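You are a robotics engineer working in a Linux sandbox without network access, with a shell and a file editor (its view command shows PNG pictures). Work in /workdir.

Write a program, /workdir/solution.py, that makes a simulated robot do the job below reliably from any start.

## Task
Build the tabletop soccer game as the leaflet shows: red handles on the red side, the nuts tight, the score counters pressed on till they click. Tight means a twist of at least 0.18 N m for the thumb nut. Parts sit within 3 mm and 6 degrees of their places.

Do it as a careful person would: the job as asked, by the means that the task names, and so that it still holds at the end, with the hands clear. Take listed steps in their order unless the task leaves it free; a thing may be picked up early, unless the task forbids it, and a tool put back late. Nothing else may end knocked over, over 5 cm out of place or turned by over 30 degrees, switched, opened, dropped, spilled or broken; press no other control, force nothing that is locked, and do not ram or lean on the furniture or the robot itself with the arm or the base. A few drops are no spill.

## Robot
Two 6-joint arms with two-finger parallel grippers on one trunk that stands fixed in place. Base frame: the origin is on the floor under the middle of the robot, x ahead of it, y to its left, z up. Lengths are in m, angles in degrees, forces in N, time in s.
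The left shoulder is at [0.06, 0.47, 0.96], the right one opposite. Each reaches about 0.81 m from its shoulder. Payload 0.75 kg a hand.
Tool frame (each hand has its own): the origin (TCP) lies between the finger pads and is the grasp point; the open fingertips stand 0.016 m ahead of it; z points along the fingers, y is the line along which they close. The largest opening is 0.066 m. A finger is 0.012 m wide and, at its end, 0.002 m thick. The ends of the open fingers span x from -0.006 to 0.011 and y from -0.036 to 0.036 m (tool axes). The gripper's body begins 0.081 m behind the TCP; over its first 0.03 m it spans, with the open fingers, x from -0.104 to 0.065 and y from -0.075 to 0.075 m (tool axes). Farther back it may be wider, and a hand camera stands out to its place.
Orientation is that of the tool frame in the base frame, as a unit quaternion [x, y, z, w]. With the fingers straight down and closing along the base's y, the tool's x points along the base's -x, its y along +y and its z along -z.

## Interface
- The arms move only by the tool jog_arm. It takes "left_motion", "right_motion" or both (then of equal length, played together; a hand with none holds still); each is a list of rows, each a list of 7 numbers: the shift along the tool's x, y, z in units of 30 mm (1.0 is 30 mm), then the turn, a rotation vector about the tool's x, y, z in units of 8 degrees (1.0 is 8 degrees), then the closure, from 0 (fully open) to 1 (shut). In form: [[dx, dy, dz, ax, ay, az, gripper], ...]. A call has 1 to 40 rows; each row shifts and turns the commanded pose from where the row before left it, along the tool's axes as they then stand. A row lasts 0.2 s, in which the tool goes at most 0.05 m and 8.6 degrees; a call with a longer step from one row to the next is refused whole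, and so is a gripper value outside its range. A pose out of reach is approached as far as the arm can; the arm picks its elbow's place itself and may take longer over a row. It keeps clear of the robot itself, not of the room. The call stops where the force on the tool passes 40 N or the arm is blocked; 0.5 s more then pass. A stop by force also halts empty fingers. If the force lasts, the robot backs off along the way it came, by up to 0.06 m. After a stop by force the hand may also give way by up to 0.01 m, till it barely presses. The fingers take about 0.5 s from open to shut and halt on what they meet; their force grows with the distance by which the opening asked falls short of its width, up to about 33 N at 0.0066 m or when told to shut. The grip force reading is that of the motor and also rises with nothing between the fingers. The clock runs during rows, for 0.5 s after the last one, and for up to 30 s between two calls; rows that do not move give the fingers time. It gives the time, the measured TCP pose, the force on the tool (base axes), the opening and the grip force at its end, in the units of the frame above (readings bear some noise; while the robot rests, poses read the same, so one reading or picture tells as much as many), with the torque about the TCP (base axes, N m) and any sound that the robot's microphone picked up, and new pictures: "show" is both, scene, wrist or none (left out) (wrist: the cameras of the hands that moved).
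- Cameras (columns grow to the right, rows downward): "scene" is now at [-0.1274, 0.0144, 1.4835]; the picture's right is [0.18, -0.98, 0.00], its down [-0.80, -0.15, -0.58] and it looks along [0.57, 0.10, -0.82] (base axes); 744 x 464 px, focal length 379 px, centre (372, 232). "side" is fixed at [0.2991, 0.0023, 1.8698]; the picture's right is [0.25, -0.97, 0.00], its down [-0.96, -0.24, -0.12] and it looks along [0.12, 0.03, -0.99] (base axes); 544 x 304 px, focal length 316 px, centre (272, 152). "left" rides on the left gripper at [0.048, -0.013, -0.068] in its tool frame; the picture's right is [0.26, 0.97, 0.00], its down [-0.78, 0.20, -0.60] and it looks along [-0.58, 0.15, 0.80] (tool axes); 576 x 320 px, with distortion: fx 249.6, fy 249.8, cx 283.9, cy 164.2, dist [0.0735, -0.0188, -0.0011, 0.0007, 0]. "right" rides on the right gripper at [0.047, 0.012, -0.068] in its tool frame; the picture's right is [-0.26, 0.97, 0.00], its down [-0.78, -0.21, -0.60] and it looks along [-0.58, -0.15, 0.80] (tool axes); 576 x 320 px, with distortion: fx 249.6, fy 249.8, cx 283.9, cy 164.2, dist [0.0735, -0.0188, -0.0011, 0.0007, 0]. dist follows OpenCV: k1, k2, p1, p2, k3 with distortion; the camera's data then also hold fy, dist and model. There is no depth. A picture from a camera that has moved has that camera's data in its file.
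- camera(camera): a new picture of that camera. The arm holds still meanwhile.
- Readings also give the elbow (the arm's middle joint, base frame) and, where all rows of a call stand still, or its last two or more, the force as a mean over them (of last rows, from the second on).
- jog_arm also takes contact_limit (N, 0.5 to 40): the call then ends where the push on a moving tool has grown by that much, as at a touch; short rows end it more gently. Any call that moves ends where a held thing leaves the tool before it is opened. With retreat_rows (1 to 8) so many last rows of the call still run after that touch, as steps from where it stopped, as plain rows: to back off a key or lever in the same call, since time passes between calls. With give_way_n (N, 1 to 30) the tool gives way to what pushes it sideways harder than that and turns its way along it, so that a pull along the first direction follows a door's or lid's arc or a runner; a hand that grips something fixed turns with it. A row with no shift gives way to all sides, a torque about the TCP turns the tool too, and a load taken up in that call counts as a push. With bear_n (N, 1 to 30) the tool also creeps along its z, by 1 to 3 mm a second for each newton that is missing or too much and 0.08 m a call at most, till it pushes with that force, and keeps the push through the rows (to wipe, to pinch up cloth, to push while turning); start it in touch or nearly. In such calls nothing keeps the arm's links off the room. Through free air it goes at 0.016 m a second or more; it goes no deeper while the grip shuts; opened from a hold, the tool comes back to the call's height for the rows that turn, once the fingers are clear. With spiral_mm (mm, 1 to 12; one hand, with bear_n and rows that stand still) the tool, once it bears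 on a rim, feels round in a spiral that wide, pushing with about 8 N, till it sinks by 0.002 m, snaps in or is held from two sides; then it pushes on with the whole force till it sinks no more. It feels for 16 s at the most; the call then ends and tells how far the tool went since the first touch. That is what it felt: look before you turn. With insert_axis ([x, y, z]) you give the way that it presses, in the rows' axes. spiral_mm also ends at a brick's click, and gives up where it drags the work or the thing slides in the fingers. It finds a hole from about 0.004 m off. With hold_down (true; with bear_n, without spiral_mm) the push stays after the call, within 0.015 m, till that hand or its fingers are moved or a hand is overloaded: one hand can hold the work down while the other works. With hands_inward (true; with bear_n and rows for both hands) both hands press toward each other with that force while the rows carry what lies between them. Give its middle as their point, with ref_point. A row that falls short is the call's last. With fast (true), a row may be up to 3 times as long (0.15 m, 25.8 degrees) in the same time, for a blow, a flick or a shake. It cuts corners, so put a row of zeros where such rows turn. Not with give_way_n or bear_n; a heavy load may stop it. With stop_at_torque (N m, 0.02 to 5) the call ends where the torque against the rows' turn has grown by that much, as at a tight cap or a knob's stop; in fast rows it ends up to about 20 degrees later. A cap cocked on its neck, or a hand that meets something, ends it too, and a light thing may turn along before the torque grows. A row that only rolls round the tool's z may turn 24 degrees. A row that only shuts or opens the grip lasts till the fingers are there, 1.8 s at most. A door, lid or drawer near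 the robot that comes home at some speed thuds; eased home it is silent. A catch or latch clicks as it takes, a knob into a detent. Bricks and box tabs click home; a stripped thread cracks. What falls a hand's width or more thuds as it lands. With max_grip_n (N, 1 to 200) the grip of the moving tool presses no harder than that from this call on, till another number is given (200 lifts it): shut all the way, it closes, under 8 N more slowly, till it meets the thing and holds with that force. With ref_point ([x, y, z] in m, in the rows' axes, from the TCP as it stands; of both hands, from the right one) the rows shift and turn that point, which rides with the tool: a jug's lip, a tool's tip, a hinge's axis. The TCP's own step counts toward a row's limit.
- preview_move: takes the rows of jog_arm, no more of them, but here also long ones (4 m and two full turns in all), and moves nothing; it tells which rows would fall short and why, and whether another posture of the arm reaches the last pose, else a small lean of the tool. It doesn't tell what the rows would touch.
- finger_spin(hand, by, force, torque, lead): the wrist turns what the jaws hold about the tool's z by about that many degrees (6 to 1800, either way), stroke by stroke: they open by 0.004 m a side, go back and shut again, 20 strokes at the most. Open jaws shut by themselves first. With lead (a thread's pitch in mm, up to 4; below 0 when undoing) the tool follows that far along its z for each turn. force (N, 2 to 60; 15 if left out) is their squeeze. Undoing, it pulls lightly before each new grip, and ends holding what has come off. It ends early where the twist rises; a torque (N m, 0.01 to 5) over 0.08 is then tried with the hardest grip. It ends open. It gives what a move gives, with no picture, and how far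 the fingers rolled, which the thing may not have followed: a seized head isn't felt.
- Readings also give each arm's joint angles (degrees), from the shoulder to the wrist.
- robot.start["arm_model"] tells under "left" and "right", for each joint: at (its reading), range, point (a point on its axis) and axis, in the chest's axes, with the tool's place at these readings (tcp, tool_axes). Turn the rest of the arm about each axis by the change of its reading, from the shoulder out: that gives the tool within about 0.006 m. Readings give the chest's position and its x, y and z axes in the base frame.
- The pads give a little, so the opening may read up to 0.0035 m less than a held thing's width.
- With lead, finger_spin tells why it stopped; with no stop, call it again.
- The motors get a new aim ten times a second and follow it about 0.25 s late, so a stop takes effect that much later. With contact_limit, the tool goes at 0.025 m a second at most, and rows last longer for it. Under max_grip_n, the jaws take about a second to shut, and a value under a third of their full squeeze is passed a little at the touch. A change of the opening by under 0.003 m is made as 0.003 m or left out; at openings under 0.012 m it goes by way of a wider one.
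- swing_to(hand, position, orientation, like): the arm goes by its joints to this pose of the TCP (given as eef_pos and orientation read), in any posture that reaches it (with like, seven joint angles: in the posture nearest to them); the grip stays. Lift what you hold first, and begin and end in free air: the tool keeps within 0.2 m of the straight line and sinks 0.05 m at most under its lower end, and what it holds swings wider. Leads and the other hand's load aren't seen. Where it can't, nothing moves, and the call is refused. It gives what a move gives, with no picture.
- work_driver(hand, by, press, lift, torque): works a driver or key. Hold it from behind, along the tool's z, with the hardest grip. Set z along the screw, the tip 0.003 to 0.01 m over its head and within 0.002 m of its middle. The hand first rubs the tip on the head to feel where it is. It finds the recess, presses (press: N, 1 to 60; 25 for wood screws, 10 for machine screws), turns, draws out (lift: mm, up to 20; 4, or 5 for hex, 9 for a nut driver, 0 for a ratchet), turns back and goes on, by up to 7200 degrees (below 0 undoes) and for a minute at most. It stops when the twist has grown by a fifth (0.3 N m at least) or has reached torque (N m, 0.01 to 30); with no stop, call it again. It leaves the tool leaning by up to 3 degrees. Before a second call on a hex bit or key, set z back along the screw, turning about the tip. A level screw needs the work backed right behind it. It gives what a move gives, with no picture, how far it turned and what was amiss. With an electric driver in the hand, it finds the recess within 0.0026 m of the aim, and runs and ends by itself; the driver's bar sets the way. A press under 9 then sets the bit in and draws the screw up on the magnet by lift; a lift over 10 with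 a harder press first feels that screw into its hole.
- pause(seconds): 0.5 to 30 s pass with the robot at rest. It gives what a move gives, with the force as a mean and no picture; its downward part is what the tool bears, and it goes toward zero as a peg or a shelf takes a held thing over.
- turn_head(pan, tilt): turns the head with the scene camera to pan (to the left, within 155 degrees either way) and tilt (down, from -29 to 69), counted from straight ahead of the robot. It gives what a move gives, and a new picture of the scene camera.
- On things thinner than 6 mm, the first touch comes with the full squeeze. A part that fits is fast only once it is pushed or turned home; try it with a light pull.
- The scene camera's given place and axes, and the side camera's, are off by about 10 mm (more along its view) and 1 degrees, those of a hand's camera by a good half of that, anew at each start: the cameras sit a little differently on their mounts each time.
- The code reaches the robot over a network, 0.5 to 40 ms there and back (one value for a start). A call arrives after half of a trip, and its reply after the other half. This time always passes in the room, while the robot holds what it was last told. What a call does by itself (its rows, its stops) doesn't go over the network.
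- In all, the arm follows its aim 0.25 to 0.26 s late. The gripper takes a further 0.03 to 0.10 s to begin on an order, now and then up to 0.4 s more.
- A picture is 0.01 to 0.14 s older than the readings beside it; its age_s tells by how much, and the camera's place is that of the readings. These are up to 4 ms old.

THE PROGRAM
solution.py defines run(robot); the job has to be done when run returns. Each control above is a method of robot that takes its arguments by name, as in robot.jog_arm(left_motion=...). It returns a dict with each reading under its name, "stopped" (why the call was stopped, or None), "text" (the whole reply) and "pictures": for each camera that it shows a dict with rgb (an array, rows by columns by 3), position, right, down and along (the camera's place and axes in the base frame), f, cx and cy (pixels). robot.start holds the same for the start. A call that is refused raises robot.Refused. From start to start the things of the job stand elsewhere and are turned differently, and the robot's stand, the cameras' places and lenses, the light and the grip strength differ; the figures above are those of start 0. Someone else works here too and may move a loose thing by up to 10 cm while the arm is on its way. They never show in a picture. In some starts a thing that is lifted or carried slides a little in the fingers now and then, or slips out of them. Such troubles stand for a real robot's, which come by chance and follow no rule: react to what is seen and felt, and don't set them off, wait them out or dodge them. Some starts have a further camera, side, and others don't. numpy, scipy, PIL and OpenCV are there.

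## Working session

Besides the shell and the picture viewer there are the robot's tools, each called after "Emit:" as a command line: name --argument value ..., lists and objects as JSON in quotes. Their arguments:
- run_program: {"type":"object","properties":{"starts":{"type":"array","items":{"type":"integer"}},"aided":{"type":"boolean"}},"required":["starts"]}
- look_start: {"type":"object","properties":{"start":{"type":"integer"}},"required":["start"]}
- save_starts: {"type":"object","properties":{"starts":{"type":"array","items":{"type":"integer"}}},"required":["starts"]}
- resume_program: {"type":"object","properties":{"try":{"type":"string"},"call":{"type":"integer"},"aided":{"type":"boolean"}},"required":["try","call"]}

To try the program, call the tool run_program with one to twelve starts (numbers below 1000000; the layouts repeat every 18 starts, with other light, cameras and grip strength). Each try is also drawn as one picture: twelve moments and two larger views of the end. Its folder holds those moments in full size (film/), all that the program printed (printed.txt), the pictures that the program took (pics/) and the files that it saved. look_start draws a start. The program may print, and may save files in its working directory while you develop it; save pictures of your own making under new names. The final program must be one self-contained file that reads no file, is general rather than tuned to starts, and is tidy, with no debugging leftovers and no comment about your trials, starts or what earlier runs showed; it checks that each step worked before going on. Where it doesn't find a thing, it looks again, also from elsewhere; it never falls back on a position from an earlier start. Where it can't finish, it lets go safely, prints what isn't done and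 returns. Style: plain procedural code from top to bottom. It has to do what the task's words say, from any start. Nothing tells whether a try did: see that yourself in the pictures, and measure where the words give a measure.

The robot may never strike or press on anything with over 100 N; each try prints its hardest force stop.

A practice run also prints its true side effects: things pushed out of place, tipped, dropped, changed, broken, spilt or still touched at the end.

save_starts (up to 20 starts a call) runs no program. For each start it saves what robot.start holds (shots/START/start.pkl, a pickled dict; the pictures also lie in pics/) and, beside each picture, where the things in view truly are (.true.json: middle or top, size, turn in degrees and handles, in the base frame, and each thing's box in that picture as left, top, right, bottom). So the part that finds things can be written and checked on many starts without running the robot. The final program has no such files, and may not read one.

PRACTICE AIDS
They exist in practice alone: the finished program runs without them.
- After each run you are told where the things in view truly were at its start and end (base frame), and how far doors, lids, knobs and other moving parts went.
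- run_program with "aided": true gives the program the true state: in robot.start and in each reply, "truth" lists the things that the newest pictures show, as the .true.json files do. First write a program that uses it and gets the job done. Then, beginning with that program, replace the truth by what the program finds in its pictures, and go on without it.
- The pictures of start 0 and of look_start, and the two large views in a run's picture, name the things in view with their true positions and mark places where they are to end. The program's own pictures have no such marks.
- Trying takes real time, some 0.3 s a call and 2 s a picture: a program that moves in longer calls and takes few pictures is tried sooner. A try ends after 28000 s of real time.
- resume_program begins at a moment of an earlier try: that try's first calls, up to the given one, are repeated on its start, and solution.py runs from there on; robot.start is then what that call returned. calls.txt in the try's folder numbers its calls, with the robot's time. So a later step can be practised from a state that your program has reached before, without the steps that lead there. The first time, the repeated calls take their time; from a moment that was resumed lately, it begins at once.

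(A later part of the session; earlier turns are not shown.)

```bash
cd /workdir && cat src/ii_box.py src/k_job.py
```

```text
# ---------------------------------------------------------------- bringing the box within reach

HANDLE_ENDS = np.array([[x, y, 0] for x in (-95, 95) for y in (-154, 154)]) * MM


def stud_distances(boxes):
    """For each hand, pose of the box and stud: how far the stud is from the shoulder."""
    return np.array([length((apply(boxes, STUDS) - shoulder(hand))[..., :2]) for hand in HANDS])


def unhandiness(boxes):
    """How far each pose of the box is from lying across the robot's front, on the table,
    with every stud in easy reach and with room for the rods' handles."""
    cost = np.interp(stud_distances(boxes).min(0).max(-1), [0.54, 0.63, 0.83], [0, 3.6, 30])
    cost += 4 * ramp(STATE["front"] - apply(boxes, BOX_RIM)[..., 0].min(-1), TABLE_RIM, 0.04) ** 2
    cost += 3 * ramp(apply(boxes, HANDLE_ENDS)[..., 0].min(-1) - DECK_EDGE[0], 0.023, -0.007) ** 2
    return cost + 2 * np.abs(boxes[..., 1, 3]) + 2 * np.abs(boxes[..., 0, 0])


def riders():
    """The parts that lie on the box without being fitted yet, each with its pose in the box's frame."""
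    box = THINGS["box"]["T"]
    return {part["name"]: inverse(box) @ part["T"] for part in loose() if distance_from_box(box, middle_of(part)) == 0}


def box_ways(around):
    """Ways (stacks of poses) to places where the box lies handier, clear of the things around, each with its cost."""
    box = THINGS["box"]
    room = cv2.distanceTransform((heights_of(around) < TABLE + MM).astype(np.uint8), cv2.DIST_L2, 5) * CELL

    def crowding(poses, overhang):
        rim = apply(poses, BOX_RIM)
        edges = np.minimum(rim[..., 0] - STATE["front"] + overhang, STATE["front"] + 0.42 - rim[..., 0])
        return np.square(ramp(np.minimum(room[cells_of(rim)], edges + 0.02), 0.02, 0)).max(-1)

    start, at_present = np.r_[box["T"][:2, 3], yaw_of(box["T"])], unhandiness(box["T"])
    ends = np.array([[x, y, start[2] + wrapped(across + skew - start[2])]
                     for x in np.arange(max(STATE["front"] + 0.08, DECK_EDGE[0] + 0.183), STATE["front"] + 0.25, 0.005)
                     for y in np.arange(-0.05, 0.25, 0.01) for across in (-90, 90) for skew in (-16, -8, 0, 8, 16)])
    poses = shift(ends[:, 0], ends[:, 1], TABLE) @ turn("z", ends[:, 2])
    cost = unhandiness(poses) + 8 * crowding(poses, 0) + 2 * length(ends[:, :2] - start[:2]) + np.abs(ends[:, 2] - start[2]) / 200
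    u = np.linspace(0, 1, 31)[:, None]
    bends = np.mgrid[-0.06:0.061:0.015, -0.06:0.061:0.015, :1].reshape(3, -1).T
    ways = []
    for k in np.argsort(cost)[:min(24, np.sum(cost < at_present - 0.5))]:
        shares = np.stack([np.c_[u ** p, u ** q, u ** r] for p, q, r in ((1, 1, 1), (2, 1, 1), (3, 3, 1), (1, 3, 1), (1, 1, 2))])
        tracks = (start + shares * (ends[k] - start))[:, None] + np.sin(np.pi * u) * bends[:, None]
        tracks = tracks.reshape(-1, len(u), 3)
        poses = shift(tracks[..., 0], tracks[..., 1], TABLE) @ turn("z", tracks[..., 2])
        left, right = stud_distances(poses).max(2)
        stretch = np.maximum(left, right[:, ::-1]).min(1)
        effort = 20 * crowding(poses, 0.04).mean(1) + 3 * length(np.diff(tracks[..., :2], axis=1)).sum(1) + 2 * ramp(stretch, 0.64, 0.74)
        if cost[k] + effort.min() < at_present + 1.5:
            ways.append((cost[k] + effort.min(), poses[effort.argmin()]))
    return ways


def in_way(parts, way):
    """The parts that the box would come close to."""
    distances = [distance_from_box(way, apply(part["T"], part["corners"])).min(1) for part in parts]
    return [part for part, distance in zip(parts, distances) if distance.min() < min(18 * MM, distance[0] - 3 * MM)]


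def box_holds(way):
    """Each hand's tool poses as far along the way as the arms can go, and how awkward that is.
    A hand holds a stud of its own, which can turn between the fingers, or, once the rails are on, the rail beside it."""
    railed, yaws = THINGS["rail 1"]["fitted"], yaw_of(way)[:, None]
    spots, wide, tools, costs = apply(way, STUDS * [0.64 if railed else 1, 1, 1]), obstacles(THINGS["box"])[2], {}, {}
    for hand in HANDS:
        outward = spots - shoulder(hand)
        heading = np.arctan2(outward[..., 1], outward[..., 0]) / DEG
        heading = yaws + 180 * np.round((heading - yaws)[0] / 180) if railed else heading
        tools[hand] = pose(spots) @ pointing(heading, np.arange(0, 46, 5.0)[:, None, None]) @ shift(-2.5 * MM, 0, -11 * MM)
        cost = strain(hand, tools[hand]) + np.linspace(0, 0.5, 10)[:, None, None]
        cost += 5 * ramp(gap(wide, tools[hand].reshape(-1, 4, 4), BODY_POINTS), 0.015, 0).reshape(cost.shape)
        costs[hand] = np.maximum.accumulate(cost, 1)
    apart = np.minimum.accumulate(spots[:, :, None, 1] - spots[:, None, :, 1]) > 0.08
    total = costs["left"].min(0)[:, :, None] + costs["right"].min(0)[:, None, :] + np.linspace(15, 0, len(way))[:, None, None]
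    total = np.where(apart, total + 50 * (0.3 - length(STUDS[:, None] - STUDS)), np.inf)
    last, *chosen = np.unravel_index(total.argmin(), total.shape)
    return total.min(), {hand: tools[hand][costs[hand][:, last, k].argmin(), :last + 1, k] for hand, k in zip(HANDS, chosen)}


def drag_box(way, holds):
    """Takes the box with both hands and slides it along the way. The shoulders' swing is soft, so its command is made to lead."""
    box = THINGS["box"]
    for hand in HANDS:
        set_opening(hand, 0.036)
        travel(hand, raised(holds[hand][0], 0.03))
    for hand in HANDS:
        T, score = measure(wrist_view(hand), box, box["T"], np.diag([3, 3, 1.5, 0.4, 0.4, 1]), blockers(others(box)))
        moved = (apply(T, STUDS) - apply(box["T"], STUDS))[length(apply(box["T"], STUDS) - holds[hand][0, :3, 3]).argmin()]
        print("  stud", hand, round(score, 2), moved / MM)  # DEV
        if score < least_score(box) - 0.15 or length(moved) > 0.008:
            raise RuntimeError("the box isn't where it was")
        settle(hand, pose(moved) @ holds[hand][0], 1.5)
    for hand in HANDS:
        set_opening(hand, 0)
    lead, riding = {hand: np.zeros(6) for hand in HANDS}, riders()
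    for k in [*range(1, len(holds["left"])), -1, -1]:
        if min(opening(hand) for hand in HANDS) < 0.002:
            break
        wanted = {hand: joints_for(hand, holds[hand][k]) for hand in HANDS}
        follow({hand: [wanted[hand] + lead[hand]] for hand in HANDS}, rest=False, free=False)
        for hand in HANDS:
            lead[hand][0] = np.clip(0.8 * (lead[hand] + wanted[hand] - read_joints(hand))[0], -6, 6)
        place(box, way[:len(holds["left"])][k])
        box["checked"] = False
        for name, T in riding.items():
            THINGS[name].update(T=box["T"] @ T, checked=False)
    for hand in HANDS:
        relax(hand)
    for hand in HANDS:
        set_opening(hand, 0.036)
    for hand in HANDS:
        park(hand)


def set_aside(part, way):
    """Takes a part out of the box's way."""
    part["asides"] += 1
    if locate(part):
        hop = plan_hop(part, [False], way)
        print("aside", part["name"], hop["hand"], round(hop["cost"], 1), tiltof(hop["before"] @ hop["grasp"]), tiltof(hop["after"] @ hop["grasp"]), "w%d" % (hop["width"] / MM), show(hop["after"]))  # DEV
        pick_up(part, hop)
        set_down(hop["hand"], hop["after"])


def bring_box():
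    """One step toward having the box where the hands can turn a nut on every stud. True if it is there."""
    box = THINGS["box"]
    if not locate(box):
        raise RuntimeError("the box isn't to be seen")
    place(box, levelled(box["T"]))
    around = [thing for thing in others(box) if not thing["fitted"] and thing["name"] not in riders()]
    small = [part for part in around if part["kind"] in ("nut", "counter") and part["asides"] < 2]
    ways = box_ways(around) + box_ways([thing for thing in around if not any(thing is part for part in small)])
    options = [(cost + 0.7 * len(in_way(small, way)), way, *box_holds(way)) for cost, way in ways]
    options = [option for option in options if np.isfinite(option[2])]
    if not options:
        return True
    _, way, _, holds = min(options, key=lambda option: option[0] + 0.3 * option[2])
    print("drag to", show(way[-1]), len(holds["left"]), "reach %.3f" % stud_distances(way[-1]).min(0).max(), [p["name"] for p in in_way(small, way)])  # DEV
    if in_way(small, way):
        set_aside(in_way(small, way)[0], way)
    else:
        for hand in HANDS:
            park(hand)
        drag_box(way, holds)
    return False


# ---------------------------------------------------------------- the job

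STEPS = [("red goal", "blue goal"), ("red keeper rod", "blue keeper rod"), ("red striker rod", "blue striker rod"),
         ("rail 1", "rail 2"), ("nut 1", "nut 2", "nut 3", "nut 4"), ("red counter", "blue counter")]
SEATED = dict(goal=(2.4, 2.4), rod=(2.4, 6), rail=(3.5, 8), nut=(3, 3), counter=(6, 6))  # mm across and above, as seen


def persist(title, step, *arguments, times=14):
    """Repeats a step until it says that it is done, freeing the hands after each mishap. False if it never does."""
    STATE["letdowns"], mishap = [], False
    for _ in range(times):
        try:
            for hand in HANDS if mishap else ():
                free_hand(hand)
            mishap = False
            if step(*arguments):
                return True
        except RuntimeError as trouble:
            print("%s: %s" % (title, trouble))
            STATE["letdowns"] += [arm.pop("bound for") for arm in ARMS.values() if "bound for" in arm]
            mishap = True
    return False


def get_bearings():
    """Finds the table and the box, calibrates the hands on it, and sees roughly where everything else is."""
    for hand in HANDS:
        park(hand)
    call("turn_head", pan=5, tilt=50)
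    view = scene_view()
    find_table(view)
    survey(view, [THINGS["box"]])
    if THINGS["box"]["T"] is None or not calibrate():
        return False
    view = scene_view()
    correct_head_camera(view)
    find_table(view)
    survey(view, list(THINGS.values())[1:])
    return True


def take_stock():
    """Takes a close look at every part, so that the box is not dragged into one."""
    parts = [THINGS[name] for names in STEPS for name in names]
    for part in parts:
        if part["T"] is not None and not part["checked"]:
            look_for(part)
    for part in parts:
        if not part["checked"]:
            locate(part)
    return True


def place_box():
    """Brings the box within reach, and notes how far it may creep off before that is done again."""
    persist("box", bring_box)
    STATE["tolerable"] = 0 if THINGS["box"]["T"] is None else unhandiness(THINGS["box"]["T"]) + 0.7
    checkpoint("box")  # DEV


def move(part):
    """Picks the part up and fits it, or sets it down where it can be taken the right way."""
    hop = plan_hop(part)
    print("plan", part["name"], hop["hand"], round(hop["cost"], 1), round(hop["taking"], 1), tiltof(hop["before"] @ hop["grasp"]), tiltof(hop["after"] @ hop["grasp"]), "w%d" % (hop["width"] / MM), show(hop["after"]), hop["last"])  # DEV
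    if hop["taking"] > 8 and part["kind"] != "rod":
        way, tool, cost = best_shove(part)
        print("  shove", way, cost)  # DEV
        if cost < min(hop["taking"] - 4, 30):
            return shove(part, way, tool)
    pick_up(part, hop)
    part["idles"] = False
    if hop["last"]:
        FITTERS[part["kind"]](hop["hand"], inverse(THINGS["box"]["T"]) @ hop["after"])
    else:
        set_down(hop["hand"], hop["after"])
    part["started"] = hop["last"]


def adjust_rod(rod):
    """The rod lies in its slots, but off the middle or with its players raised."""
    hop = plan_hop(rod, with_rests=[False])
    print("plan adjust", rod["name"], hop["hand"], round(hop["cost"], 1), tiltof(hop["before"] @ hop["grasp"]), tiltof(hop["after"] @ hop["grasp"]), show(hop["after"]))  # DEV
    take_hold(rod, hop)
    centre_rod(hop["hand"], inverse(THINGS["box"]["T"]) @ hop["after"])


def advance(part):
    """Looks at the part and takes it one stage further. True once it is seen in its place, and is fast if it has to be."""
    box, kind = THINGS["box"], part["kind"]
    if not locate(part):
        raise RuntimeError("it isn't to be seen")
    if not box["checked"] and not locate(box):
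        raise RuntimeError("the box isn't to be seen")
    seat, across, above = seating(part)
    print("seating %s: across %.1f above %.1f" % (part["name"], across, above))  # DEV
    if across < SEATED[kind][0] and -6 < above < SEATED[kind][1] and (part["fast"] or kind not in ("nut", "counter")):
        part.update(fitted=True, seat=seat, T=box["T"] @ seat)
        return True
    part["fast"] = False
    place(box, levelled(box["T"]))
    try:
        if kind != "rail" and unhandiness(box["T"]) > STATE["tolerable"]:
            place_box()
        elif kind == "nut" and across < 9 and -6 < above < (4.5 if part.get("idles") else 12):
            screw_down(part, seat)
        elif kind == "rod" and (across < 22 and above < 8 or THINGS["rail 1"]["fitted"]):
            adjust_rod(part)
        elif kind == "rail" and across < 9 and 15 < above < 26 and abs(part["T"][2, 0]) > 0.04 and part.pop("started", False):
            drop_rail_end(part, seat)
        elif kind == "counter" and across < 4 and above < 5 and part.pop("started", False):
            press_on(part)
        else:
            move(part)
    finally:
        box["checked"] = False
    return False


def assemble():
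    """Fits the parts in the leaflet's order; within a step, the one that is easiest to take comes first.
    The rods are free to slide, so they are looked at once more in the end."""
    for names in STEPS + [(name,) for name in STEPS[1] + STEPS[2]]:
        for name in names:
            if THINGS[name]["fitted"]:
                THINGS[name].update(fitted=False, checked=False)
        while parts := [THINGS[name] for name in names if not THINGS[name]["fitted"]]:
            choice = len(parts) > 1 and THINGS["box"]["T"] is not None
            part = min(parts, key=lambda part: plan_hop(part)["cost"] if choice and part["T"] is not None else np.inf)
            if not persist(part["name"], advance, part):
                return
            checkpoint(part["name"].replace(" ", "_"))  # DEV


def clear_hands():
    for hand in HANDS:
        free_hand(hand)
        park(hand)
    return True


def run(robot):
    robot = Spy(robot)  # DEV
    wake(robot)
    list_things()
    if persist("bearings", get_bearings, times=4):
        checkpoint("cal")  # DEV
        persist("parts", take_stock, times=3)
        checkpoint("stock")  # DEV
        place_box()
        assemble()
    persist("hands", clear_hands, times=4)
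    undone = [name for names in STEPS for name in names if not THINGS[name]["fitted"]]
    print("Not fitted: " + ", ".join(undone) if undone else "The game is built.")
```

```bash
cd /workdir && cat src/j_fitting.py; cat probe2.py
```

```text
# ---------------------------------------------------------------- fitting parts

ENTRY = dict(goal=58 * MM, rod=16 * MM, rail=21 * MM, nut=9 * MM, counter=7 * MM)  # height over the seat at the first touch
RAIL_HOLE = np.array([125, 0, 0]) * MM
TIGHT, WRIST_FRICTION = 0.18, 0.04  # N m


def past_part(hand, view):
    """The view with a blank where the held part is."""
    arm, mask = ARMS[hand], np.zeros(view["hidden"].shape, np.uint8)
    for corners in arm["holds"]["model"]["corners"]:
        shade(view, mask, apply(inverse(arm["mount"]) @ arm["grip"], corners), 1)
    return dict(view, hidden=view["hidden"] | (cv2.dilate(mask, np.ones((7, 7))) > 0), layers={0: view["layers"][0]})


def sight_box(view, mm):
    """Measures the box, which may be `mm` off, in a picture from close above it."""
    box = THINGS["box"]
    T, score = measure(view, box, box["T"], np.diag([mm, mm, 0.5 * mm, 0.15 * mm, 0.15 * mm, 0.3 * mm]), blockers(others(box)))
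    print("  box", round(score, 2), nudge_between(box["T"], T).round(1))  # DEV
    keep(view, "box", [(box, T)])  # DEV
    if score < least_score(box) - 0.15:
        box["checked"] = False
        raise RuntimeError("the box isn't where it was")
    place(box, T)
    return T


def sight(hand, seat, mm):
    """Measures the held part and the box in one picture. Gives the pose of the seat."""
    thing, view = ARMS[hand]["holds"], wrist_view(hand)
    if not look_in_hand(hand, view):
        raise RuntimeError("it has slipped in the fingers")
    view = past_part(hand, view)
    T = sight_box(view, mm)
    if thing["kind"] == "counter":
        goal = THINGS[thing["name"].replace("counter", "goal")]
        G, score = measure(view, goal, goal["T"], np.diag([1, 1, 0.5, 0.2, 0.2, 0.5]) * mm / 2, blockers(fixtures(goal)))
        print("  goal", round(score, 2), nudge_between(goal["T"], G).round(1))  # DEV
        goal.update(T=G, seat=inverse(T) @ G)
        T = G @ inverse(seats_of(goal)[0])
    return T @ seat


def line_up(hand, seat):
    """Holds the part over its seat and measures both. Gives the pose of the seat."""
    entry = ENTRY[ARMS[hand]["holds"]["kind"]]
    travel(hand, tool_for(hand, raised(THINGS["box"]["T"] @ seat, entry + 0.045)))
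    glide(hand, tool_for(hand, raised(sight(hand, seat, 3), entry + 0.02)))
    return sight(hand, seat, 1.5)


def enter(hand, seat, depth, play, lead=np.zeros(3), sounding=False):
    """Lowers the part's point `lead` by `depth` mm into its seat, where it has so many mm of play along and across the box.
    Where it stands up on the rim, it is tried again beside the spots that failed. Gives the pose of the seat.
    A picture may be some mm off along its line of sight. With `sounding`, touches on the rim show by how much: two, if it is much."""
    T, entry, axes = line_up(hand, seat), ENTRY[ARMS[hand]["holds"]["kind"]], THINGS["box"]["T"][:3, :3]
    ray = (tool_for(hand, T) @ ARMS[hand]["mount"] - T)[:3, 3] @ axes
    spots = np.mgrid[-4:4.1:0.25, -4:4.1:0.25, :1].reshape(3, -1).T
    spot = 3.5 * sounding * np.cross(UP, ray) / length(ray[:2])
    landings, bias, stray, leeway = [], np.zeros(3), np.zeros(3), 3 * sounding
    for _ in range(20):
        rim = tool_for(hand, pose(axes @ (spot + bias - stray) * MM) @ raised(T, entry))
        settle(hand, raised(rim, (3 + leeway) * MM), 0.8)
        feel(hand, rim[2, 3] - (depth + 2 + 2 * (sounding and not landings)) * MM, first=4)
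        stray[:2] += 0.3 * ((apply(held_pose(hand), lead) - apply(T, lead)) @ axes / MM - spot - bias)[:2]
        T = sight(hand, seat, 1)
        landings.append((apply(held_pose(hand), lead) - apply(raised(T, entry), lead)) @ axes / MM)
        if sounding:
            *lower, highest = sorted(landed[2] for landed in landings)
            bias = ray / ray[2] * np.clip(highest, -1.5, min(max([0.8] + lower) + 0.7, 6))
            leeway = np.clip(highest - bias[2], 0, 3)
        landed = landings[-1] - bias
        print("  try", spot[:2].round(1), "landed", landed.round(1), "bias", bias.round(1), nudge_between(T, held_pose(hand))[3:].round(1))  # DEV
        if -landed[2] > depth - 1.5 * (not sounding and length(landed[:2] / play) < 0.7):
            return T
        hope = np.exp(-length(spots) / 0.6)
        for landed in landings - bias:
            hope *= 1 + (9 if -landed[2] > depth else -0.85) * np.exp(-0.5 * np.square((spots - landed)[:, :2] / play).sum(1))
        spot = spots[cv2.GaussianBlur(hope.reshape(33, 33), (0, 0), 2.5).argmax()]
        relax(hand)
        glide(hand, raised(tool_pose(hand), (3 - min(landed[2], 0)) * MM))
    raise RuntimeError("it doesn't go in")


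def push_home(hand, T):
    """Lowers a part that has entered its seat as far as it goes, and lets go of it."""
    left = feel(hand, tool_for(hand, T)[2, 3] - 5 * MM, give=3.5, step=3)
    print("  home", round(left - 5, 1), nudge_between(T, held_pose(hand)).round(1))  # DEV
    let_go(hand, T)


def fit_goal(hand, seat):
    push_home(hand, enter(hand, seat, 4.5, (0.45, 0.9)))


def centre_rod(hand, seat):
    """Slides and turns the gripped rod in its slots till its players stand in the middle, and lets go of it."""
    for _ in range(5):
        T = sight(hand, seat, 1.5)
        miss = nudge_between(raised(T, 1.5 * MM), held_pose(hand))
        print("  centre", miss.round(1))  # DEV
        if length(miss[:2]) < 1.2 and miss[2] < 2.5 and length(miss[3:]) < 6:
            break
        glide(hand, tool_for(hand, raised(T, 1.5 * MM)), 4 * MM, free=False)
    let_go(hand, T)


def fit_rod(hand, seat):
    enter(hand, seat, 7, (2, 9))
    centre_rod(hand, seat)


def fit_rail(hand, seat):
    """The hole between the fingers goes over its stud first. Then the far end is lowered."""
    def tipped(lift):
        return pose(RAIL_HOLE) @ turn("y", lift / 250 / DEG) @ pose(-RAIL_HOLE)

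    T = enter(hand, seat @ tipped(12), 4.5, (0.8, 0.8), RAIL_HOLE) @ inverse(tipped(12))
    drift = (apply(held_pose(hand), RAIL_HOLE) - apply(T, RAIL_HOLE)) * [0.5, 0.5, 0]
    glide(hand, tool_for(hand, pose(drift) @ raised(T, ENTRY["rail"] - 7 * MM) @ tipped(-1)), free=False)
    push_home(hand, sight(hand, seat, 1))


def drop_rail_end(rail, seat):
    """One end of the rail lies on top of its stud. The fingers close on it there, which centres it, and let it drop."""
    box = THINGS["box"]
    high = max(apply(rail["T"], [RAIL_HOLE, -RAIL_HOLE]), key=lambda hole: hole[2])
    end = np.sign(apply(inverse(box["T"]), high)[0]) * RAIL_HOLE / MM + (0, 0, 27)
    grasps = np.array([G for G, *_ in fan(end, Y, -Z, range(-30, 31, 10), 20, 3)])
    hand, tool = hover_for(rail, box["T"] @ seat @ grasps, 0.02)
    set_opening(hand, 0.044)
    tool = inverse(box["T"]) @ tool
    tool = sight_box(wrist_view(hand), 2) @ tool
    settle(hand, tool)
    set_opening(hand, 0)
    set_opening(hand, 0.034)
    rail.update(T=box["T"] @ seat, checked=False)
    lift(hand)


def stroke_for(hand, T, grasp):
    """The tool's poses along the longest clockwise turn that the arm can give a nut that stands at T."""
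    tools = pose(T[:3, 3]) @ turn("z", np.arange(360, -360, -3.9)) @ grasp
    bounds = np.flatnonzero(np.diff(np.r_[0, strain(hand, tools) < 0.85, 0])).reshape(-1, 2)
    first, last = max(bounds, key=lambda pair: pair[1] - pair[0], default=(0, 0))
    spare = max(last - first - 80, 0) // 2
    return tools[first + spare:last - spare][:80]


def twist(hand):
    """The clockwise torque that the wrist gives, less its own friction."""
    return -np.dot(STATE["reply"][hand + "_wrist_torque"], read_pose(hand)[:3, 2]) - WRIST_FRICTION


def give_stroke(hand, tools):
    """Turns the gripped nut, bearing lightly on it, until the twist rises. The first steps are short, and go on
    while the nut resists. Gives the twist that it has borne twice in those steps."""
    relax(hand)
    path = joints_for(hand, raised(tools, -1.2 * MM)) - joints_for(hand, tools[0]) + read_joints(hand)
    twists, borne = [], 0.0
    for k in range(1, min(9, len(path))):
        follow({hand: path[k:k + 1]}, rest=False, free=False)
        twists.append(twist(hand))
        borne = sorted([0.0] + twists)[-2]
        if borne > 1.5 * TIGHT or (k > 2 and max(twists[-3:]) < TIGHT / 2):
            break
    for q in path[len(twists) + 2:][::-4][::-1] if borne < TIGHT else ():
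        follow({hand: [q]}, rest=False, free=False)
        twists.append(twist(hand))
        if twists[-1] - min(twists[-3:]) > 0.1 or length((arm_pose(hand, q) - read_pose(hand))[:2, 3]) > 4.5 * MM:
            break
    print("    stroke", len(tools), "borne %.2f" % borne, *(np.array(twists) * 100).round().astype(int), "|", opening(hand), nudge_between(arm_pose(hand, ARMS[hand]["planned"]), read_pose(hand)).round(1))  # DEV
    relax(hand)
    return borne


def fit_nut(hand, seat):
    """Sets the nut on its stud, with the camera facing the box, and gives it a first turn."""
    box, nut = THINGS["box"], ARMS[hand]["holds"]
    tools = stroke_for(hand, box["T"] @ seat, inverse(ARMS[hand]["grip"]))
    if len(tools):
        starts = tools[:max(len(tools) - 16, 1)]
        facing = starts[:, :3, 0] @ box["T"][:3, :3] @ seat[:3, 3] / length(seat[:2, 3])
        tools = tools[np.argmax(facing - 2 * np.minimum(strain(hand, raised(starts, 0.05)), 2)):]
        seat = seat @ turn("z", yaw_of(tools[0] @ ARMS[hand]["grip"]) - yaw_of(box["T"] @ seat))
    enter(hand, seat, 1.8, (0.6, 0.6), sounding=True)
    relax(hand)
    T = held_pose(hand)
    ARMS[hand]["holds"] = None
    nut.update(T=T, facing=0.2 * UP)
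    tools = pose(T[:3, 3]) @ turn("z", -3.9 * np.arange(len(tools))) @ pose(-T[:3, 3]) @ tool_pose(hand)
    tools = tools[np.logical_and.accumulate(np.isfinite(strain(hand, tools)))]
    if len(tools):
        give_stroke(hand, tools)
    set_opening(hand, 0.038)
    lift(hand)


def screw_down(nut, seat):
    """Runs the nut down its stud stroke by stroke, until it has borne more twist than is asked for in two grips running."""
    options = [(hand, lean, len(stroke_for(hand, nut["T"], nut_grasp(lean)))) for hand in HANDS for lean in range(0, 31, 5)]
    hand, lean, steps = max(options, key=lambda option: min(option[2], 60) - 0.7 * option[1] - 100 * (option[2] < 14)
                            - length(middle_of(nut) - shoulder(option[0])))
    if steps < 8:
        raise RuntimeError("its stud is out of reach")
    park(other_hand(hand))
    set_opening(hand, 0.038)
    travel(hand, raised(stroke_for(hand, nut["T"], nut_grasp(lean))[0], 0.025))
    turned, heights, twists = 0, [], [0, 0, 0]
    while not nut["fast"] and len(heights) < 45:
        view = wrist_view(hand)
        T, score = measure(view, nut, nut["T"], np.diag([2, 2, 1, 1, 1, 0.01]), (), (1, 2))
        keep(view, "spin", [(nut, T)])  # DEV
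        print("  nut", hand, lean, round(score, 2), show(T))  # DEV
        nut["T"], tools = T, stroke_for(hand, T, nut_grasp(lean))
        if score < least_score(nut) - 0.25 or len(tools) < 6:
            raise RuntimeError("it isn't where it was")
        heights.append((T - THINGS["box"]["T"] @ seat)[2, 3] / MM)
        if turned > 1200 and heights[-1] > max(2.5, heights[1] - turned / 900 + 0.5):
            nut["idles"] = True
            raise RuntimeError("it doesn't take the thread")
        settle(hand, tools[0], 1.2)
        set_opening(hand, 0)
        twists.append(give_stroke(hand, tools))
        nut["fast"] = min(twists[-2:]) > 1.15 * TIGHT or min(twists[-4:]) > TIGHT
        set_opening(hand, 0.038)
        reached = length(joints_for(hand, tools) - read_joints(hand)).argmin()
        turned += 3.9 * reached
        if not nut["fast"]:
            follow({hand: joints_for(hand, tools[:reached + 1:4][::-1])}, rest=False, free=False)
    lift(hand)


def press(hand, counter, step):
    """Pushes down on the counter, harder and harder, until it is heard to click."""
    start = tool_pose(hand)
    ARMS[hand]["planned"] = read_joints(hand)
    try:
        for down in np.arange(step, 40, step):
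            if "snap" not in STATE["heard"] and STATE["reply"][hand + "_ft_force"][2] < 36:
                follow({hand: [joints_for(hand, raised(start, -down * MM))]}, rest=False, free=False)
                print("    press", down, STATE["reply"][hand + "_ft_force"], ((tool_pose(hand) - start)[:3, 3] / MM).round(1))  # DEV
    except RuntimeError:
        regain_aim(hand)
    counter["fast"] = "snap" in STATE["heard"]


def fit_counter(hand, seat):
    STATE["heard"] = ""
    T = enter(hand, seat, 2.2, (0.6, 0.6), sounding=True)
    press(hand, ARMS[hand]["holds"], 2)
    let_go(hand, T)


def press_on(counter):
    """Presses a counter that stands on its pegs home from above, with the fingertips astride its beads."""
    hand, tool = hover_for(counter, counter["T"] @ np.array([G for G, *_ in fan((0, 0, 26.5), X, -Z, range(-20, 21, 5), 0, 0)]), 0)
    set_opening(hand, 0.006)
    settle(hand, raised(tool, 4 * MM))
    STATE["heard"] = ""
    press(hand, counter, 4)
    relax(hand)
    lift(hand)


FITTERS = dict(goal=fit_goal, rod=fit_rod, rail=fit_rail, nut=fit_nut, counter=fit_counter)


# ======== development harness
import pickle,os,time,glob,traceback
np.set_printoptions(precision=2,suppress=True,linewidth=200)
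CAP=[5600]
class Spy:
    def __init__(s,robot):
        import sys; sys.stdout=open('log.txt','a',buffering=1); s.r=robot; s.start=robot.start; s.Refused=robot.Refused; s.n=0; s.truth={}
    def __getattr__(s,name):
        def f(**k):
            r=getattr(s.r,name)(**k); s.n+=1
            e=extra(r)
            if r.get('clock',0)>CAP[0]: raise TimeoutError('dev cap')
            for t in r.get('truth',[]):
                c=np.array(t.get('centre',t.get('top',[0,0,0]))); L=s.truth.setdefault(t['name'],[])
                held=any(a['holds'] and length(c-np.array(r[h+'_eef_pos']))<0.16 and t['name'].split()[-1][:3] in a['holds']['name'] for h,a in ARMS.items())
                if L and not held and min(length(c-p) for p in L)>0.004: print('   TRUE',s.n,t['name'],c,t.get('yaw'),t.get('tilt'),'moved %.0f'%(1000*min(length(c-p) for p in L)))
                if not held and (not L or min(length(c-p) for p in L)>0.004): L.append(c)
            if name not in('jog_arm','camera','swing_to','turn_head') or r.get('stopped') or any(w in ' '.join(e).lower() for w in ('sound','heard','click','thud','spiral','left the','short')) or 'bear_n' in k:
                print('   [%d %s]'%(s.n,name),[l[:110] for l in e if not l.startswith('stops so far')])
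            return r
        return f
def extra(r): return [l for l in r['text'].split('\n') if l and not l.startswith(('left','right','chest','head','clock','It is shown'))]
def strip(): return {n:{k:t[k] for k in t if k in('T','fitted','seat','checked','fast','misses','started','facing','asides','idles')} for n,t in THINGS.items()}
def checkpoint(tag):
    n=STATE['robot'].n
    pickle.dump(({h:dict(a,holds=a['holds'] and a['holds']['name']) for h,a in ARMS.items()},{k:v for k,v in STATE.items() if k not in('robot','reply')},strip(),n),open('ck_%s.pkl'%tag,'wb')); open('ck.txt','a').write('%s %s\n'%(tag,mark(STATE['reply'])))
    print('== checkpoint',tag,'call',n,'clock',STATE['reply'].get('clock'),'cpu %.0f'%time.process_time())
def restore(robot,path):
    a,s,t,n=pickle.load(open(path,'rb')); list_things(); STATE.clear(); STATE.update(heard='',letdowns=[],tolerable=99); STATE.update(s,robot=robot,reply=robot.start); robot.n=n
    for k in t: THINGS[k].update(t[k])
    for h in a: ARMS[h]=dict(a[h],holds=a[h]['holds'] and THINGS[a[h]['holds']])
KEEP=[0]
def keep(view,tag,items=()):
    KEEP[0]+=1; print(' v%d'%KEEP[0],end='' if tag.startswith('hand') else '\n')
    pickle.dump((dict(view,layers={},hidden=np.packbits(view['hidden']),rgb=cv2.imencode('.jpg',view['rgb'].astype(np.uint8),[1,97])[1]),[(t['name'],T) for t,T in items],strip()),open('view_%03d_%s.pkl'%(KEEP[0],tag.replace(' ','_')),'wb'))
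def show(T): return '(%.1f %.1f %.1f yaw %.1f tilt %.1f)'%(*T[:3,3]*1000,yaw_of(T),np.degrees(np.arccos(np.clip(T[2,2],-1,1))))
def tiltof(T): return round(np.degrees(np.arccos(min(1,-T[2,2]))))
def load(f):
    v,items,st=pickle.load(open(f,'rb'))
    if v['rgb'].ndim<3: v['rgb']=cv2.imdecode(v['rgb'],1); v['hidden']=np.unpackbits(v['hidden'])[:v['rgb'][...,0].size].reshape(v['rgb'].shape[:2])>0
    v['rgb']=v['rgb'].astype(np.float32); return v,items,st
def mark(r): return ('%.3f %.3f '%(r['left_eef_pos'][0],r['right_eef_pos'][1]))+'%.3f'%r['left_eef_pos'][2]
```

```bash
cd /workdir && cat sum.sh seg.sh mk.sh t_fake.py ed.py; sh seg.sh 040 18 "checkpoint rail_" "checkpoint nut_1" 200 | tail -120
```

```text
r=$1; shift
for s in "$@"; do echo "--- $s: $(grep checkpoint runs/${r}_start$s/log.txt | awk '{printf "%s@%d(%d) ", $3,$7,$5}')"; grep -E "^[a-z0-9 ]+: |built|Not fitted" runs/${r}_start$s/log.txt | grep -v "^seating" | cut -c1-110 | uniq -c; done
# seg.sh RUN START "from pattern" "to pattern" [width]
grep -v "^ v[0-9]*$" runs/$1_start$2/log.txt | sed 's/^  in hand \([0-9.]*\) \[[^]]*\] v[0-9]*/ h\1/; s/soccer game //; s/stopped in //; s/; the commanded pose.*//; s/ jog_arm//' | tr -s ' ' | sed -n "/$3/,/$4/p" | grep -v "eef_pos" | cut -c1-${5:-130}
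cat src/*.py probe2.py ${1:-main.py} > solution.py
# dry run of the control flow on a kinematic fake robot (no physics, vision replaced by the fake's truth)
exec(open('dev.py').read()); exec(open('t_plan.py').read().replace('from dev import *','').split('if __name__')[0])
class Fake:
    class Refused(Exception): pass
    def __init__(s):
        s.T={h:shift(0.3,0.5*SIDE[h],1.05)@pointing(0,0) for h in HANDS}; s.open={h:OPEN for h in HANDS}; s.held={h:None for h in HANDS}; s.clock=0; s.n=0; s.tw=0.04; s.text=''; s.turned={}
        s.start=s.reply()
    def true(s,h): return s.T[h]
    def reply(s):
        r=dict(stopped=None,text=s.text,clock=s.clock); s.text=''
        for h in HANDS:
            T=s.T[h]; r.update({h+'_eef_pos':T[:3,3].tolist(),h+'_orientation':Rotation.from_matrix(T[:3,:3]).as_quat().tolist(),h+'_opening':s.open[h],h+'_ft_force':[0,0,0],h+'_wrist_torque':(-s.tw*T[:3,2]).tolist(),h+'_joint angles':[0]*7})
        return r
    def swing_to(s,**k): return s.reply()
    def jog_arm(s,**k):
        s.n+=1; s.tw=.04
        for h in HANDS:
            rows=k.get(h+'_motion')
            if rows is None: continue
            s.clock+=.2*len(rows)
            assert 1<=len(rows)<=40
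            for r in rows:
                r=np.array(r); assert np.isfinite(r).all() and length(r[:3])*.03<=.05 and length(r[3:6])*8<=(24 if length(r[:5])<1e-6 else 8.6),r
                s.T[h]=s.T[h]@pose(r[:3]*.03,rotation(r[3:6]*8*DEG))
                if s.held[h]:
                    n,G=s.held[h]; new=s.T[h]@G
                    if n.startswith('nut') or n.endswith('counter'):
                        for seat in seats_of(THINGS[n]):
                            S=TRUE['box']@seat; d=(new-S)[:3,3]; off=length(d[:2])
                            if off<.006 and d[2]<.02:
                                top=ENTRY[THINGS[n]['kind']]
                                if n.startswith('nut'):
                                    inside=off<.001 or TRUE[n][2,3]-S[2,3]<top-.001
                                    if inside and TRUE[n][2,3]-S[2,3]<top-.002:
                                        s.turned[n]=s.turned.get(n,0)-wrapped(yaw_of(new)-yaw_of(TRUE[n]))
                                        if s.turned[n]>2160: s.tw=.34
                                    low=max(.006-s.turned.get(n,0)/360000,0) if inside else top
                                    new[2,3]=S[2,3]+low if s.turned.get(n,0)>20 else max(new[2,3],S[2,3]+low)
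                                    if inside and new[2,3]<S[2,3]+top-.001: new[:2,3]=S[:2,3]
                                else:
                                    inside=off<.001 or TRUE[n][2,3]-S[2,3]<top-.001
                                    new[2,3]=max(new[2,3],S[2,3]+(0 if inside else top))
                                    if new[2,3]<S[2,3]+.001: s.text='heard: snap'
                    TRUE[n]=new
            want=(1-rows[-1][6])*OPEN
            if want<.001 and not s.held[h]:
                p=apply(s.T[h],PADS); n=min((n for n in TRUE if THINGS[n]['kind'] not in('box','tray')),key=lambda n:length(apply(TRUE[n],np.array([apply(G,PADS) for G in grasps_of(THINGS[n])[0]]))-p).min())
                G,W,_,_=grasps_of(THINGS[n]); V=(TRUE[n]@symmetries_of(THINGS[n]))[:,None]@G
                e=length(V[...,:3,3]-s.T[h][:3,3])+.02*np.abs(V[...,:3,:3]-s.T[h][:3,:3]).max((2,3))
                s.held[h]=(n,inverse(s.T[h])@TRUE[n]); s.open[h]=W[e.min(0).argmin()]-.001
            elif want>=.001:
                if s.held[h]:
                    n=s.held[h][0]; T=TRUE[n]
                    if THINGS[n]['kind']!='nut' or n not in s.turned: TRUE[n]=THINGS[n]['T'] if THINGS[n]['T'] is not None else T
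                    if THINGS[n]['kind']=='rail' and abs(T[2,2])<.9: TRUE[n]=shift(*T[:2,3],TRUE[n][2,3]-.009)@turn('z',yaw_of(T))
                s.held[h]=None; s.open[h]=want
        s.clock+=.54
        return s.reply()
def lags(hand,q): return np.zeros((2,6))
def wrist_view(hand):
    command({hand:[ARMS[hand]['aim']]}); T=tool_pose(hand)
    return dict(ARMS[hand]['lens'],tool=T,T=T@ARMS[hand]['mount'],layers={0:None})
def keep(*a): pass
def checkpoint(tag): print('== ',tag,STATE['robot'].n,round(STATE['robot'].clock),'cpu',round(time.process_time()))
def measure(view,thing,T,*a):
    V=TRUE[thing['name']]@symmetries_of(thing) if thing['kind']!='box' else TRUE['box'][None]
    return V[np.abs(V-T).sum((1,2)).argmin()],1.8
def way_round(v,t,T,s): return T,s
def take_in(*a): pass
def recognise(view,thing,*a): place(thing,TRUE[thing['name']]); thing['checked']=True; return 1.8
def bring_box(): return True
i=int(sys.argv[1]); setup(i)
for n,t in THINGS.items():
    if t['T'] is None: t['T']=shift(.45+.04*len(n)%3*.01,-.15-.04*(hash(n)%3),TABLE+.008)
TRUE={n:t['T'] for n,t in THINGS.items()}
R=Fake(); STATE.update(robot=R,reply=R.start,heard='')
for h in HANDS: ARMS[h].update(trim=np.zeros((2,6)),closure=0.,holds=None,aim=R.T[h],planned=read_joints(h),way=np.zeros(6),lost=False)
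if len(sys.argv)>2: slide_part(THINGS['nut 1'],best_slide(THINGS['nut 1'])[0])
_adv=advance; moved=[]
def advance(p):
    if p['kind']=='rod' and THINGS['rail 1']['fitted'] and not moved: moved.append(1); TRUE[p['name']]=TRUE[p['name']]@shift(y=.008)
    return _adv(p)
assemble(); persist('hands',clear_hands); print([n for n,t in THINGS.items() if not t['fitted']],resource.getrusage(0).ru_maxrss//1024)
def sub(path, old, new):
    path='/workdir/src/'+path+'.py'
    s=open(path).read(); assert s.count(old)==1, (path, old[:60], s.count(old))
    open(path,'w').write(s.replace(old,new))
def between(path, first, last, new):
    path='/workdir/src/'+path+'.py'
    s=open(path).read(); assert s.count(first)==1,(first,s.count(first)); a=s.index(first); b=s.index(last,a+1) if last else len(s)
    open(path,'w').write(s[:a]+new+s[b:])
 TRUE 678 top rail [0.61 0.06 0.81] 76.0 0 moved 14
 TRUE 678 thumb nut [ 0.42 -0.02 0.83] 64.0 0 moved 24
 nut right 0 1.26 (427.2 -23.2 824.2 yaw 40.2 tilt 1.7)
 TRUE 680 red keeper rod [ 0.56 -0.01 0.79] 81.0 11 moved 26
 TRUE 680 blue striker rod [0.53 0.05 0.79] -100.0 3 moved 21
 TRUE 680 red striker rod [0.58 0.11 0.79] 81.0 11 moved 17
 TRUE 680 blue keeper rod [0.55 0.18 0.79] -100.0 11 moved 10
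 TRUE 680 red goal [ 0.53 -0.06 0.79] 81.0 0 moved 31
 TRUE 680 top rail [0.47 0.1 0.81] 81.0 0 moved 17
 TRUE 680 blue goal [0.58 0.22 0.79] -100.0 0 moved 9
 TRUE 680 top rail [0.63 0.07 0.81] 81.0 0 moved 22
 TRUE 680 thumb nut [ 0.45 -0.03 0.83] 69.0 0 moved 28
 stroke 80 borne -0.01 -1 -5 -2 -1 -1 -3 -4 -4 0 -4 -3 -7 -1 -6 -7 -4 -6 -4 -4 -2 -3 -4 | 0.0 [ 1.9 -2.3 -4.4 -0.2 -0.3 0.9]
 TRUE 709 box [0.56 0.09 0.78] 84.0 0 moved 7
 TRUE 709 red keeper rod [ 0.57 -0.01 0.79] 83.0 11 moved 16
 TRUE 709 blue striker rod [0.54 0.05 0.79] -97.0 10 moved 11
 TRUE 709 red striker rod [0.59 0.12 0.79] 83.0 8 moved 10
 TRUE 709 blue keeper rod [0.55 0.18 0.79] -97.0 11 moved 6
 TRUE 709 red goal [ 0.55 -0.06 0.79] 84.0 0 moved 17
 TRUE 709 top rail [0.48 0.09 0.81] 84.0 0 moved 10
 TRUE 709 blue goal [0.58 0.23 0.79] -97.0 0 moved 5
 TRUE 709 top rail [0.64 0.07 0.81] 84.0 0 moved 14
 TRUE 709 thumb nut [ 0.47 -0.03 0.83] 45.0 0 moved 17
 nut right 0 0.34 (411.4 -18.6 827.1 yaw 40.2 tilt 0.9)
nut 1: it isn't where it was
look nut 1 0.0 (411.4 -18.6 827.1 yaw 40.2 tilt 0.9)
look nut 1 0.96 (411.4 -18.6 827.1 yaw 40.2 tilt 0.9)
 forget nut 1 (411.4 -18.6 827.1 yaw 40.2 tilt 0.9)
look nut 1 0.71 (527.0 -36.6 755.7 yaw 7.5 tilt 37.1)
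look nut 1 1.23 (527.0 -36.6 755.7 yaw 7.5 tilt 37.1)
 forget nut 1 (527.0 -36.6 755.7 yaw 7.5 tilt 37.1)
 seen red counter 1.03 (349.1 -127.0 748.2 yaw 77.3 tilt 90.4) [-3. 0. -5.]
 seen nut 1 1.36 (559.6 -80.2 753.6 yaw 84.4 tilt 100.2) 
 way round nut 2 1.79 1.81 True
 way round nut 3 1.51 1.45 True
 way round nut 1 1.2 1.11 True
look nut 1 1.2 (559.6 -80.2 753.6 yaw 84.4 tilt 100.2)
look nut 1 1.27 (559.6 -80.2 753.6 yaw 84.4 tilt 100.2)
 forget nut 1 (559.6 -80.2 753.6 yaw 84.4 tilt 100.2)
 seen nut 1 1.33 (635.8 185.8 764.8 yaw -3.9 tilt 71.7) 
look nut 1 0.79 (635.8 185.8 764.8 yaw -3.9 tilt 71.7)
 way round nut 1 1.36 1.32 True
 seen nut 1 1.36 (595.7 61.4 825.9 yaw -82.1 tilt 33.2) [ -47. -128. 65.]
look nut 1 1.36 (595.7 61.4 825.9 yaw -82.1 tilt 33.2)
look nut 1 1.01 (595.7 61.4 825.9 yaw -82.1 tilt 33.2)
 seen box 1.09 (566.8 84.8 739.5 yaw 83.2 tilt 0.2) [45. 11. -1.]
 forget nut 1 (595.7 61.4 825.9 yaw -82.1 tilt 33.2)
nut 1: it isn't to be seen
look nut 1 0.82 (542.1 -35.5 754.1 yaw -157.0 tilt 48.2)
 seen nut 1 1.69 (471.6 -29.8 824.8 yaw 97.2 tilt 1.8) [-65. 7. 73.]
look nut 1 1.69 (471.6 -29.8 824.8 yaw 97.2 tilt 1.8)
 seen nut 1 1.62 (471.9 -30.0 826.2 yaw 97.2 tilt 4.1) [-0. -0. 1.]
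look nut 1 1.62 (471.9 -30.0 826.2 yaw 97.2 tilt 4.1)
seating nut 1: across 1.8 above 6.3
 nut right 10 1.48 (471.8 -30.9 825.0 yaw 97.2 tilt 3.7)
 stroke 36 borne 0.00 1 -4 -4 -3 -6 -1 -6 -2 -4 -7 -5 | 0.0251 [-1.3 0. -0.9 -0.1 0.3 0.9]
 nut right 10 1.49 (469.0 -31.6 824.3 yaw 97.2 tilt 2.3)
 stroke 38 borne 0.00 -2 0 0 -5 -6 -2 2 -1 1 -3 -3 -2 | 0.0255 [ 1.2 -1.5 0.8 -0.3 -0.1 1.1]
 nut right 10 1.49 (470.1 -31.0 824.3 yaw 97.3 tilt 1.9)
 TRUE 892 box [0.56 0.08 0.78] 83.0 0 moved 4
 TRUE 892 red striker rod [0.58 0.11 0.79] 83.0 11 moved 4
 TRUE 892 top rail [0.64 0.07 0.81] 83.0 0 moved 4
 TRUE 892 thumb nut [ 0.46 -0.03 0.83] 28.0 0 moved 5
 stroke 37 borne -0.02 -4 -2 -2 -8 2 1 1 -5 -6 -4 -4 | 0.0258 [-1.2 -1.7 1.1 -0.4 0.6 0.8]
 nut right 10 1.35 (467.6 -32.9 823.5 yaw 97.3 tilt 1.5)
 TRUE 903 red keeper rod [ 0.57 -0.01 0.79] 83.0 11 moved 4
 TRUE 911 red goal [ 0.54 -0.06 0.79] 83.0 0 moved 5
 TRUE 912 blue striker rod [0.54 0.05 0.79] -97.0 11 moved 5
 TRUE 912 top rail [0.48 0.09 0.81] 83.0 0 moved 4
 stroke 40 borne -0.02 -6 -2 -5 -2 -3 -6 -1 -3 -1 -4 1 -1 | 0.0253 [-0.4 -1.7 0.7 -0.1 0.1 1.2]
 nut right 10 1.29 (466.4 -34.0 823.3 yaw 97.3 tilt 1.4)
 stroke 41 borne -0.01 -1 -8 -3 -3 -3 -1 1 0 -4 -5 -3 -4 | 0.0253 [-0.6 -0.5 0.8 -0.2 0.4 0.8]
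 nut right 10 1.44 (465.6 -34.5 822.8 yaw 97.3 tilt 1.6)
 stroke 42 borne -0.02 -3 -2 -2 -2 -2 -4 1 -2 -5 -6 -4 -3 -2 | 0.0253 [ 0.6 0.3 -1.2 0. 0.2 0.8]
 nut right 10 1.46 (468.2 -32.4 822.5 yaw 97.3 tilt 1.8)
 stroke 39 borne -0.04 -7 -8 -4 -7 -7 -4 6 | 0.0253 [-0.3 -0.1 1.2 0.6 -0.5 0.9]
 nut right 10 1.39 (466.8 -33.1 822.0 yaw 97.3 tilt 1.5)
 stroke 40 borne 0.00 -3 1 0 -3 -2 0 3 -4 -3 -5 1 -1 | 0.0258 [-1. -1.3 -1.2 -0.3 0.4 0.3]
 nut right 10 1.4 (466.8 -33.3 821.7 yaw 97.3 tilt 1.7)
 TRUE 1015 thumb nut [ 0.46 -0.03 0.83] -18.0 0 moved 4
 TRUE 1016 red keeper rod [ 0.56 -0.01 0.79] 83.0 11 moved 4
 TRUE 1016 red goal [ 0.54 -0.06 0.79] 83.0 0 moved 4
 TRUE 1016 top rail [0.64 0.07 0.81] 83.0 0 moved 4
 TRUE 1018 blue striker rod [0.53 0.05 0.79] -97.0 11 moved 5
 TRUE 1018 top rail [0.47 0.09 0.81] 83.0 0 moved 5
 TRUE 1018 blue goal [0.57 0.22 0.79] -97.0 0 moved 4
 stroke 41 borne 0.03 -4 3 4 -1 -6 -2 1 -6 -3 -8 -2 -8 | 0.0255 [-1.9 -0.6 0.6 -0.4 0.2 0.5]
 nut right 10 1.26 (464.2 -35.3 821.5 yaw 97.3 tilt 1.4)
 stroke 43 borne 0.03 -4 3 3 -6 -8 -8 -3 -4 -7 -5 -4 1 -2 | 0.0253 [-1.5 -1.3 -0.9 -0.5 0.4 0.2]
 nut right 10 1.35 (463.4 -35.9 820.7 yaw 97.3 tilt 1.5)
 TRUE 1061 thumb nut [ 0.46 -0.04 0.83] -19.0 0 moved 4
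 TRUE 1062 red keeper rod [ 0.56 -0.02 0.79] 83.0 11 moved 5
 TRUE 1062 blue keeper rod [0.55 0.18 0.79] -97.0 11 moved 4
 TRUE 1062 red goal [ 0.54 -0.07 0.79] 83.0 0 moved 5
 stroke 44 borne 0.01 -7 2 1 -6 -3 -2 -4 1 -3 -6 -1 -5 -3 | 0.0258 [-1.9 0.5 0.9 -0. 0.4 0.6]
 nut right 10 1.41 (460.5 -35.6 820.5 yaw 97.3 tilt 1.8)
 TRUE 1082 red keeper rod [ 0.56 -0.02 0.79] 82.0 11 moved 4
 TRUE 1082 blue striker rod [0.53 0.04 0.79] -98.0 11 moved 5
 TRUE 1082 red striker rod [0.58 0.11 0.79] 82.0 11 moved 4
 TRUE 1082 red goal [ 0.53 -0.07 0.79] 82.0 0 moved 5
 TRUE 1082 top rail [0.47 0.09 0.81] 82.0 0 moved 5
 TRUE 1082 thumb nut [ 0.45 -0.04 0.83] 159.0 0 moved 6
 stroke 45 borne 0.00 -8 0 2 -8 -6 -3 1 -2 -5 | 0.0253 [-4.5 -1. 1. -0.1 0.2 0.6]
 nut right 10 1.4 (455.5 -37.2 820.4 yaw 97.2 tilt 2.0)
 TRUE 1091 box [0.55 0.08 0.79] 82.0 0 moved 5
 TRUE 1099 top rail [0.63 0.06 0.81] 82.0 0 moved 4
 TRUE 1101 blue keeper rod [0.54 0.17 0.79] -98.0 11 moved 5
 stroke 49 borne 0.02 -5 2 7 -5 -2 1 1 3 12 | 0.0253 [-0.6 -1.3 0.5 -0.1 0.3 1.2]
 nut right 10 1.52 (452.5 -38.9 819.5 yaw 97.2 tilt 1.8)
 stroke 51 borne 0.23 17 21 29 23 16 9 22 23 | 0.0251 [-1.1 -2.5 -1.2 -0.2 0.1 1.4]
 nut right 10 1.36 (453.5 -37.0 819.7 yaw 97.2 tilt 1.8)
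 TRUE 1128 red keeper rod [ 0.55 -0.02 0.79] 82.0 11 moved 5
 TRUE 1128 red striker rod [0.57 0.1 0.79] 82.0 4 moved 5
 TRUE 1129 blue striker rod [0.52 0.04 0.79] -98.0 9 moved 5
 stroke 50 borne 0.35 38 35 | 0.0255 [-0.4 0.4 0.2 0.5 -0.5 1.9]
look nut 1 1.36 (452.8 -37.7 819.6 yaw 97.2 tilt 3.2)
 seen box 1.06 (551.6 74.4 739.5 yaw 81.4 tilt 0.1) [-16. -10. -0.]
look box 1.06 (551.6 74.4 739.5 yaw 81.4 tilt 0.1)
seating nut 1: across 1.1 above -0.0
== checkpoint nut_1 call 1141 clock 2249.6 cpu 336
```

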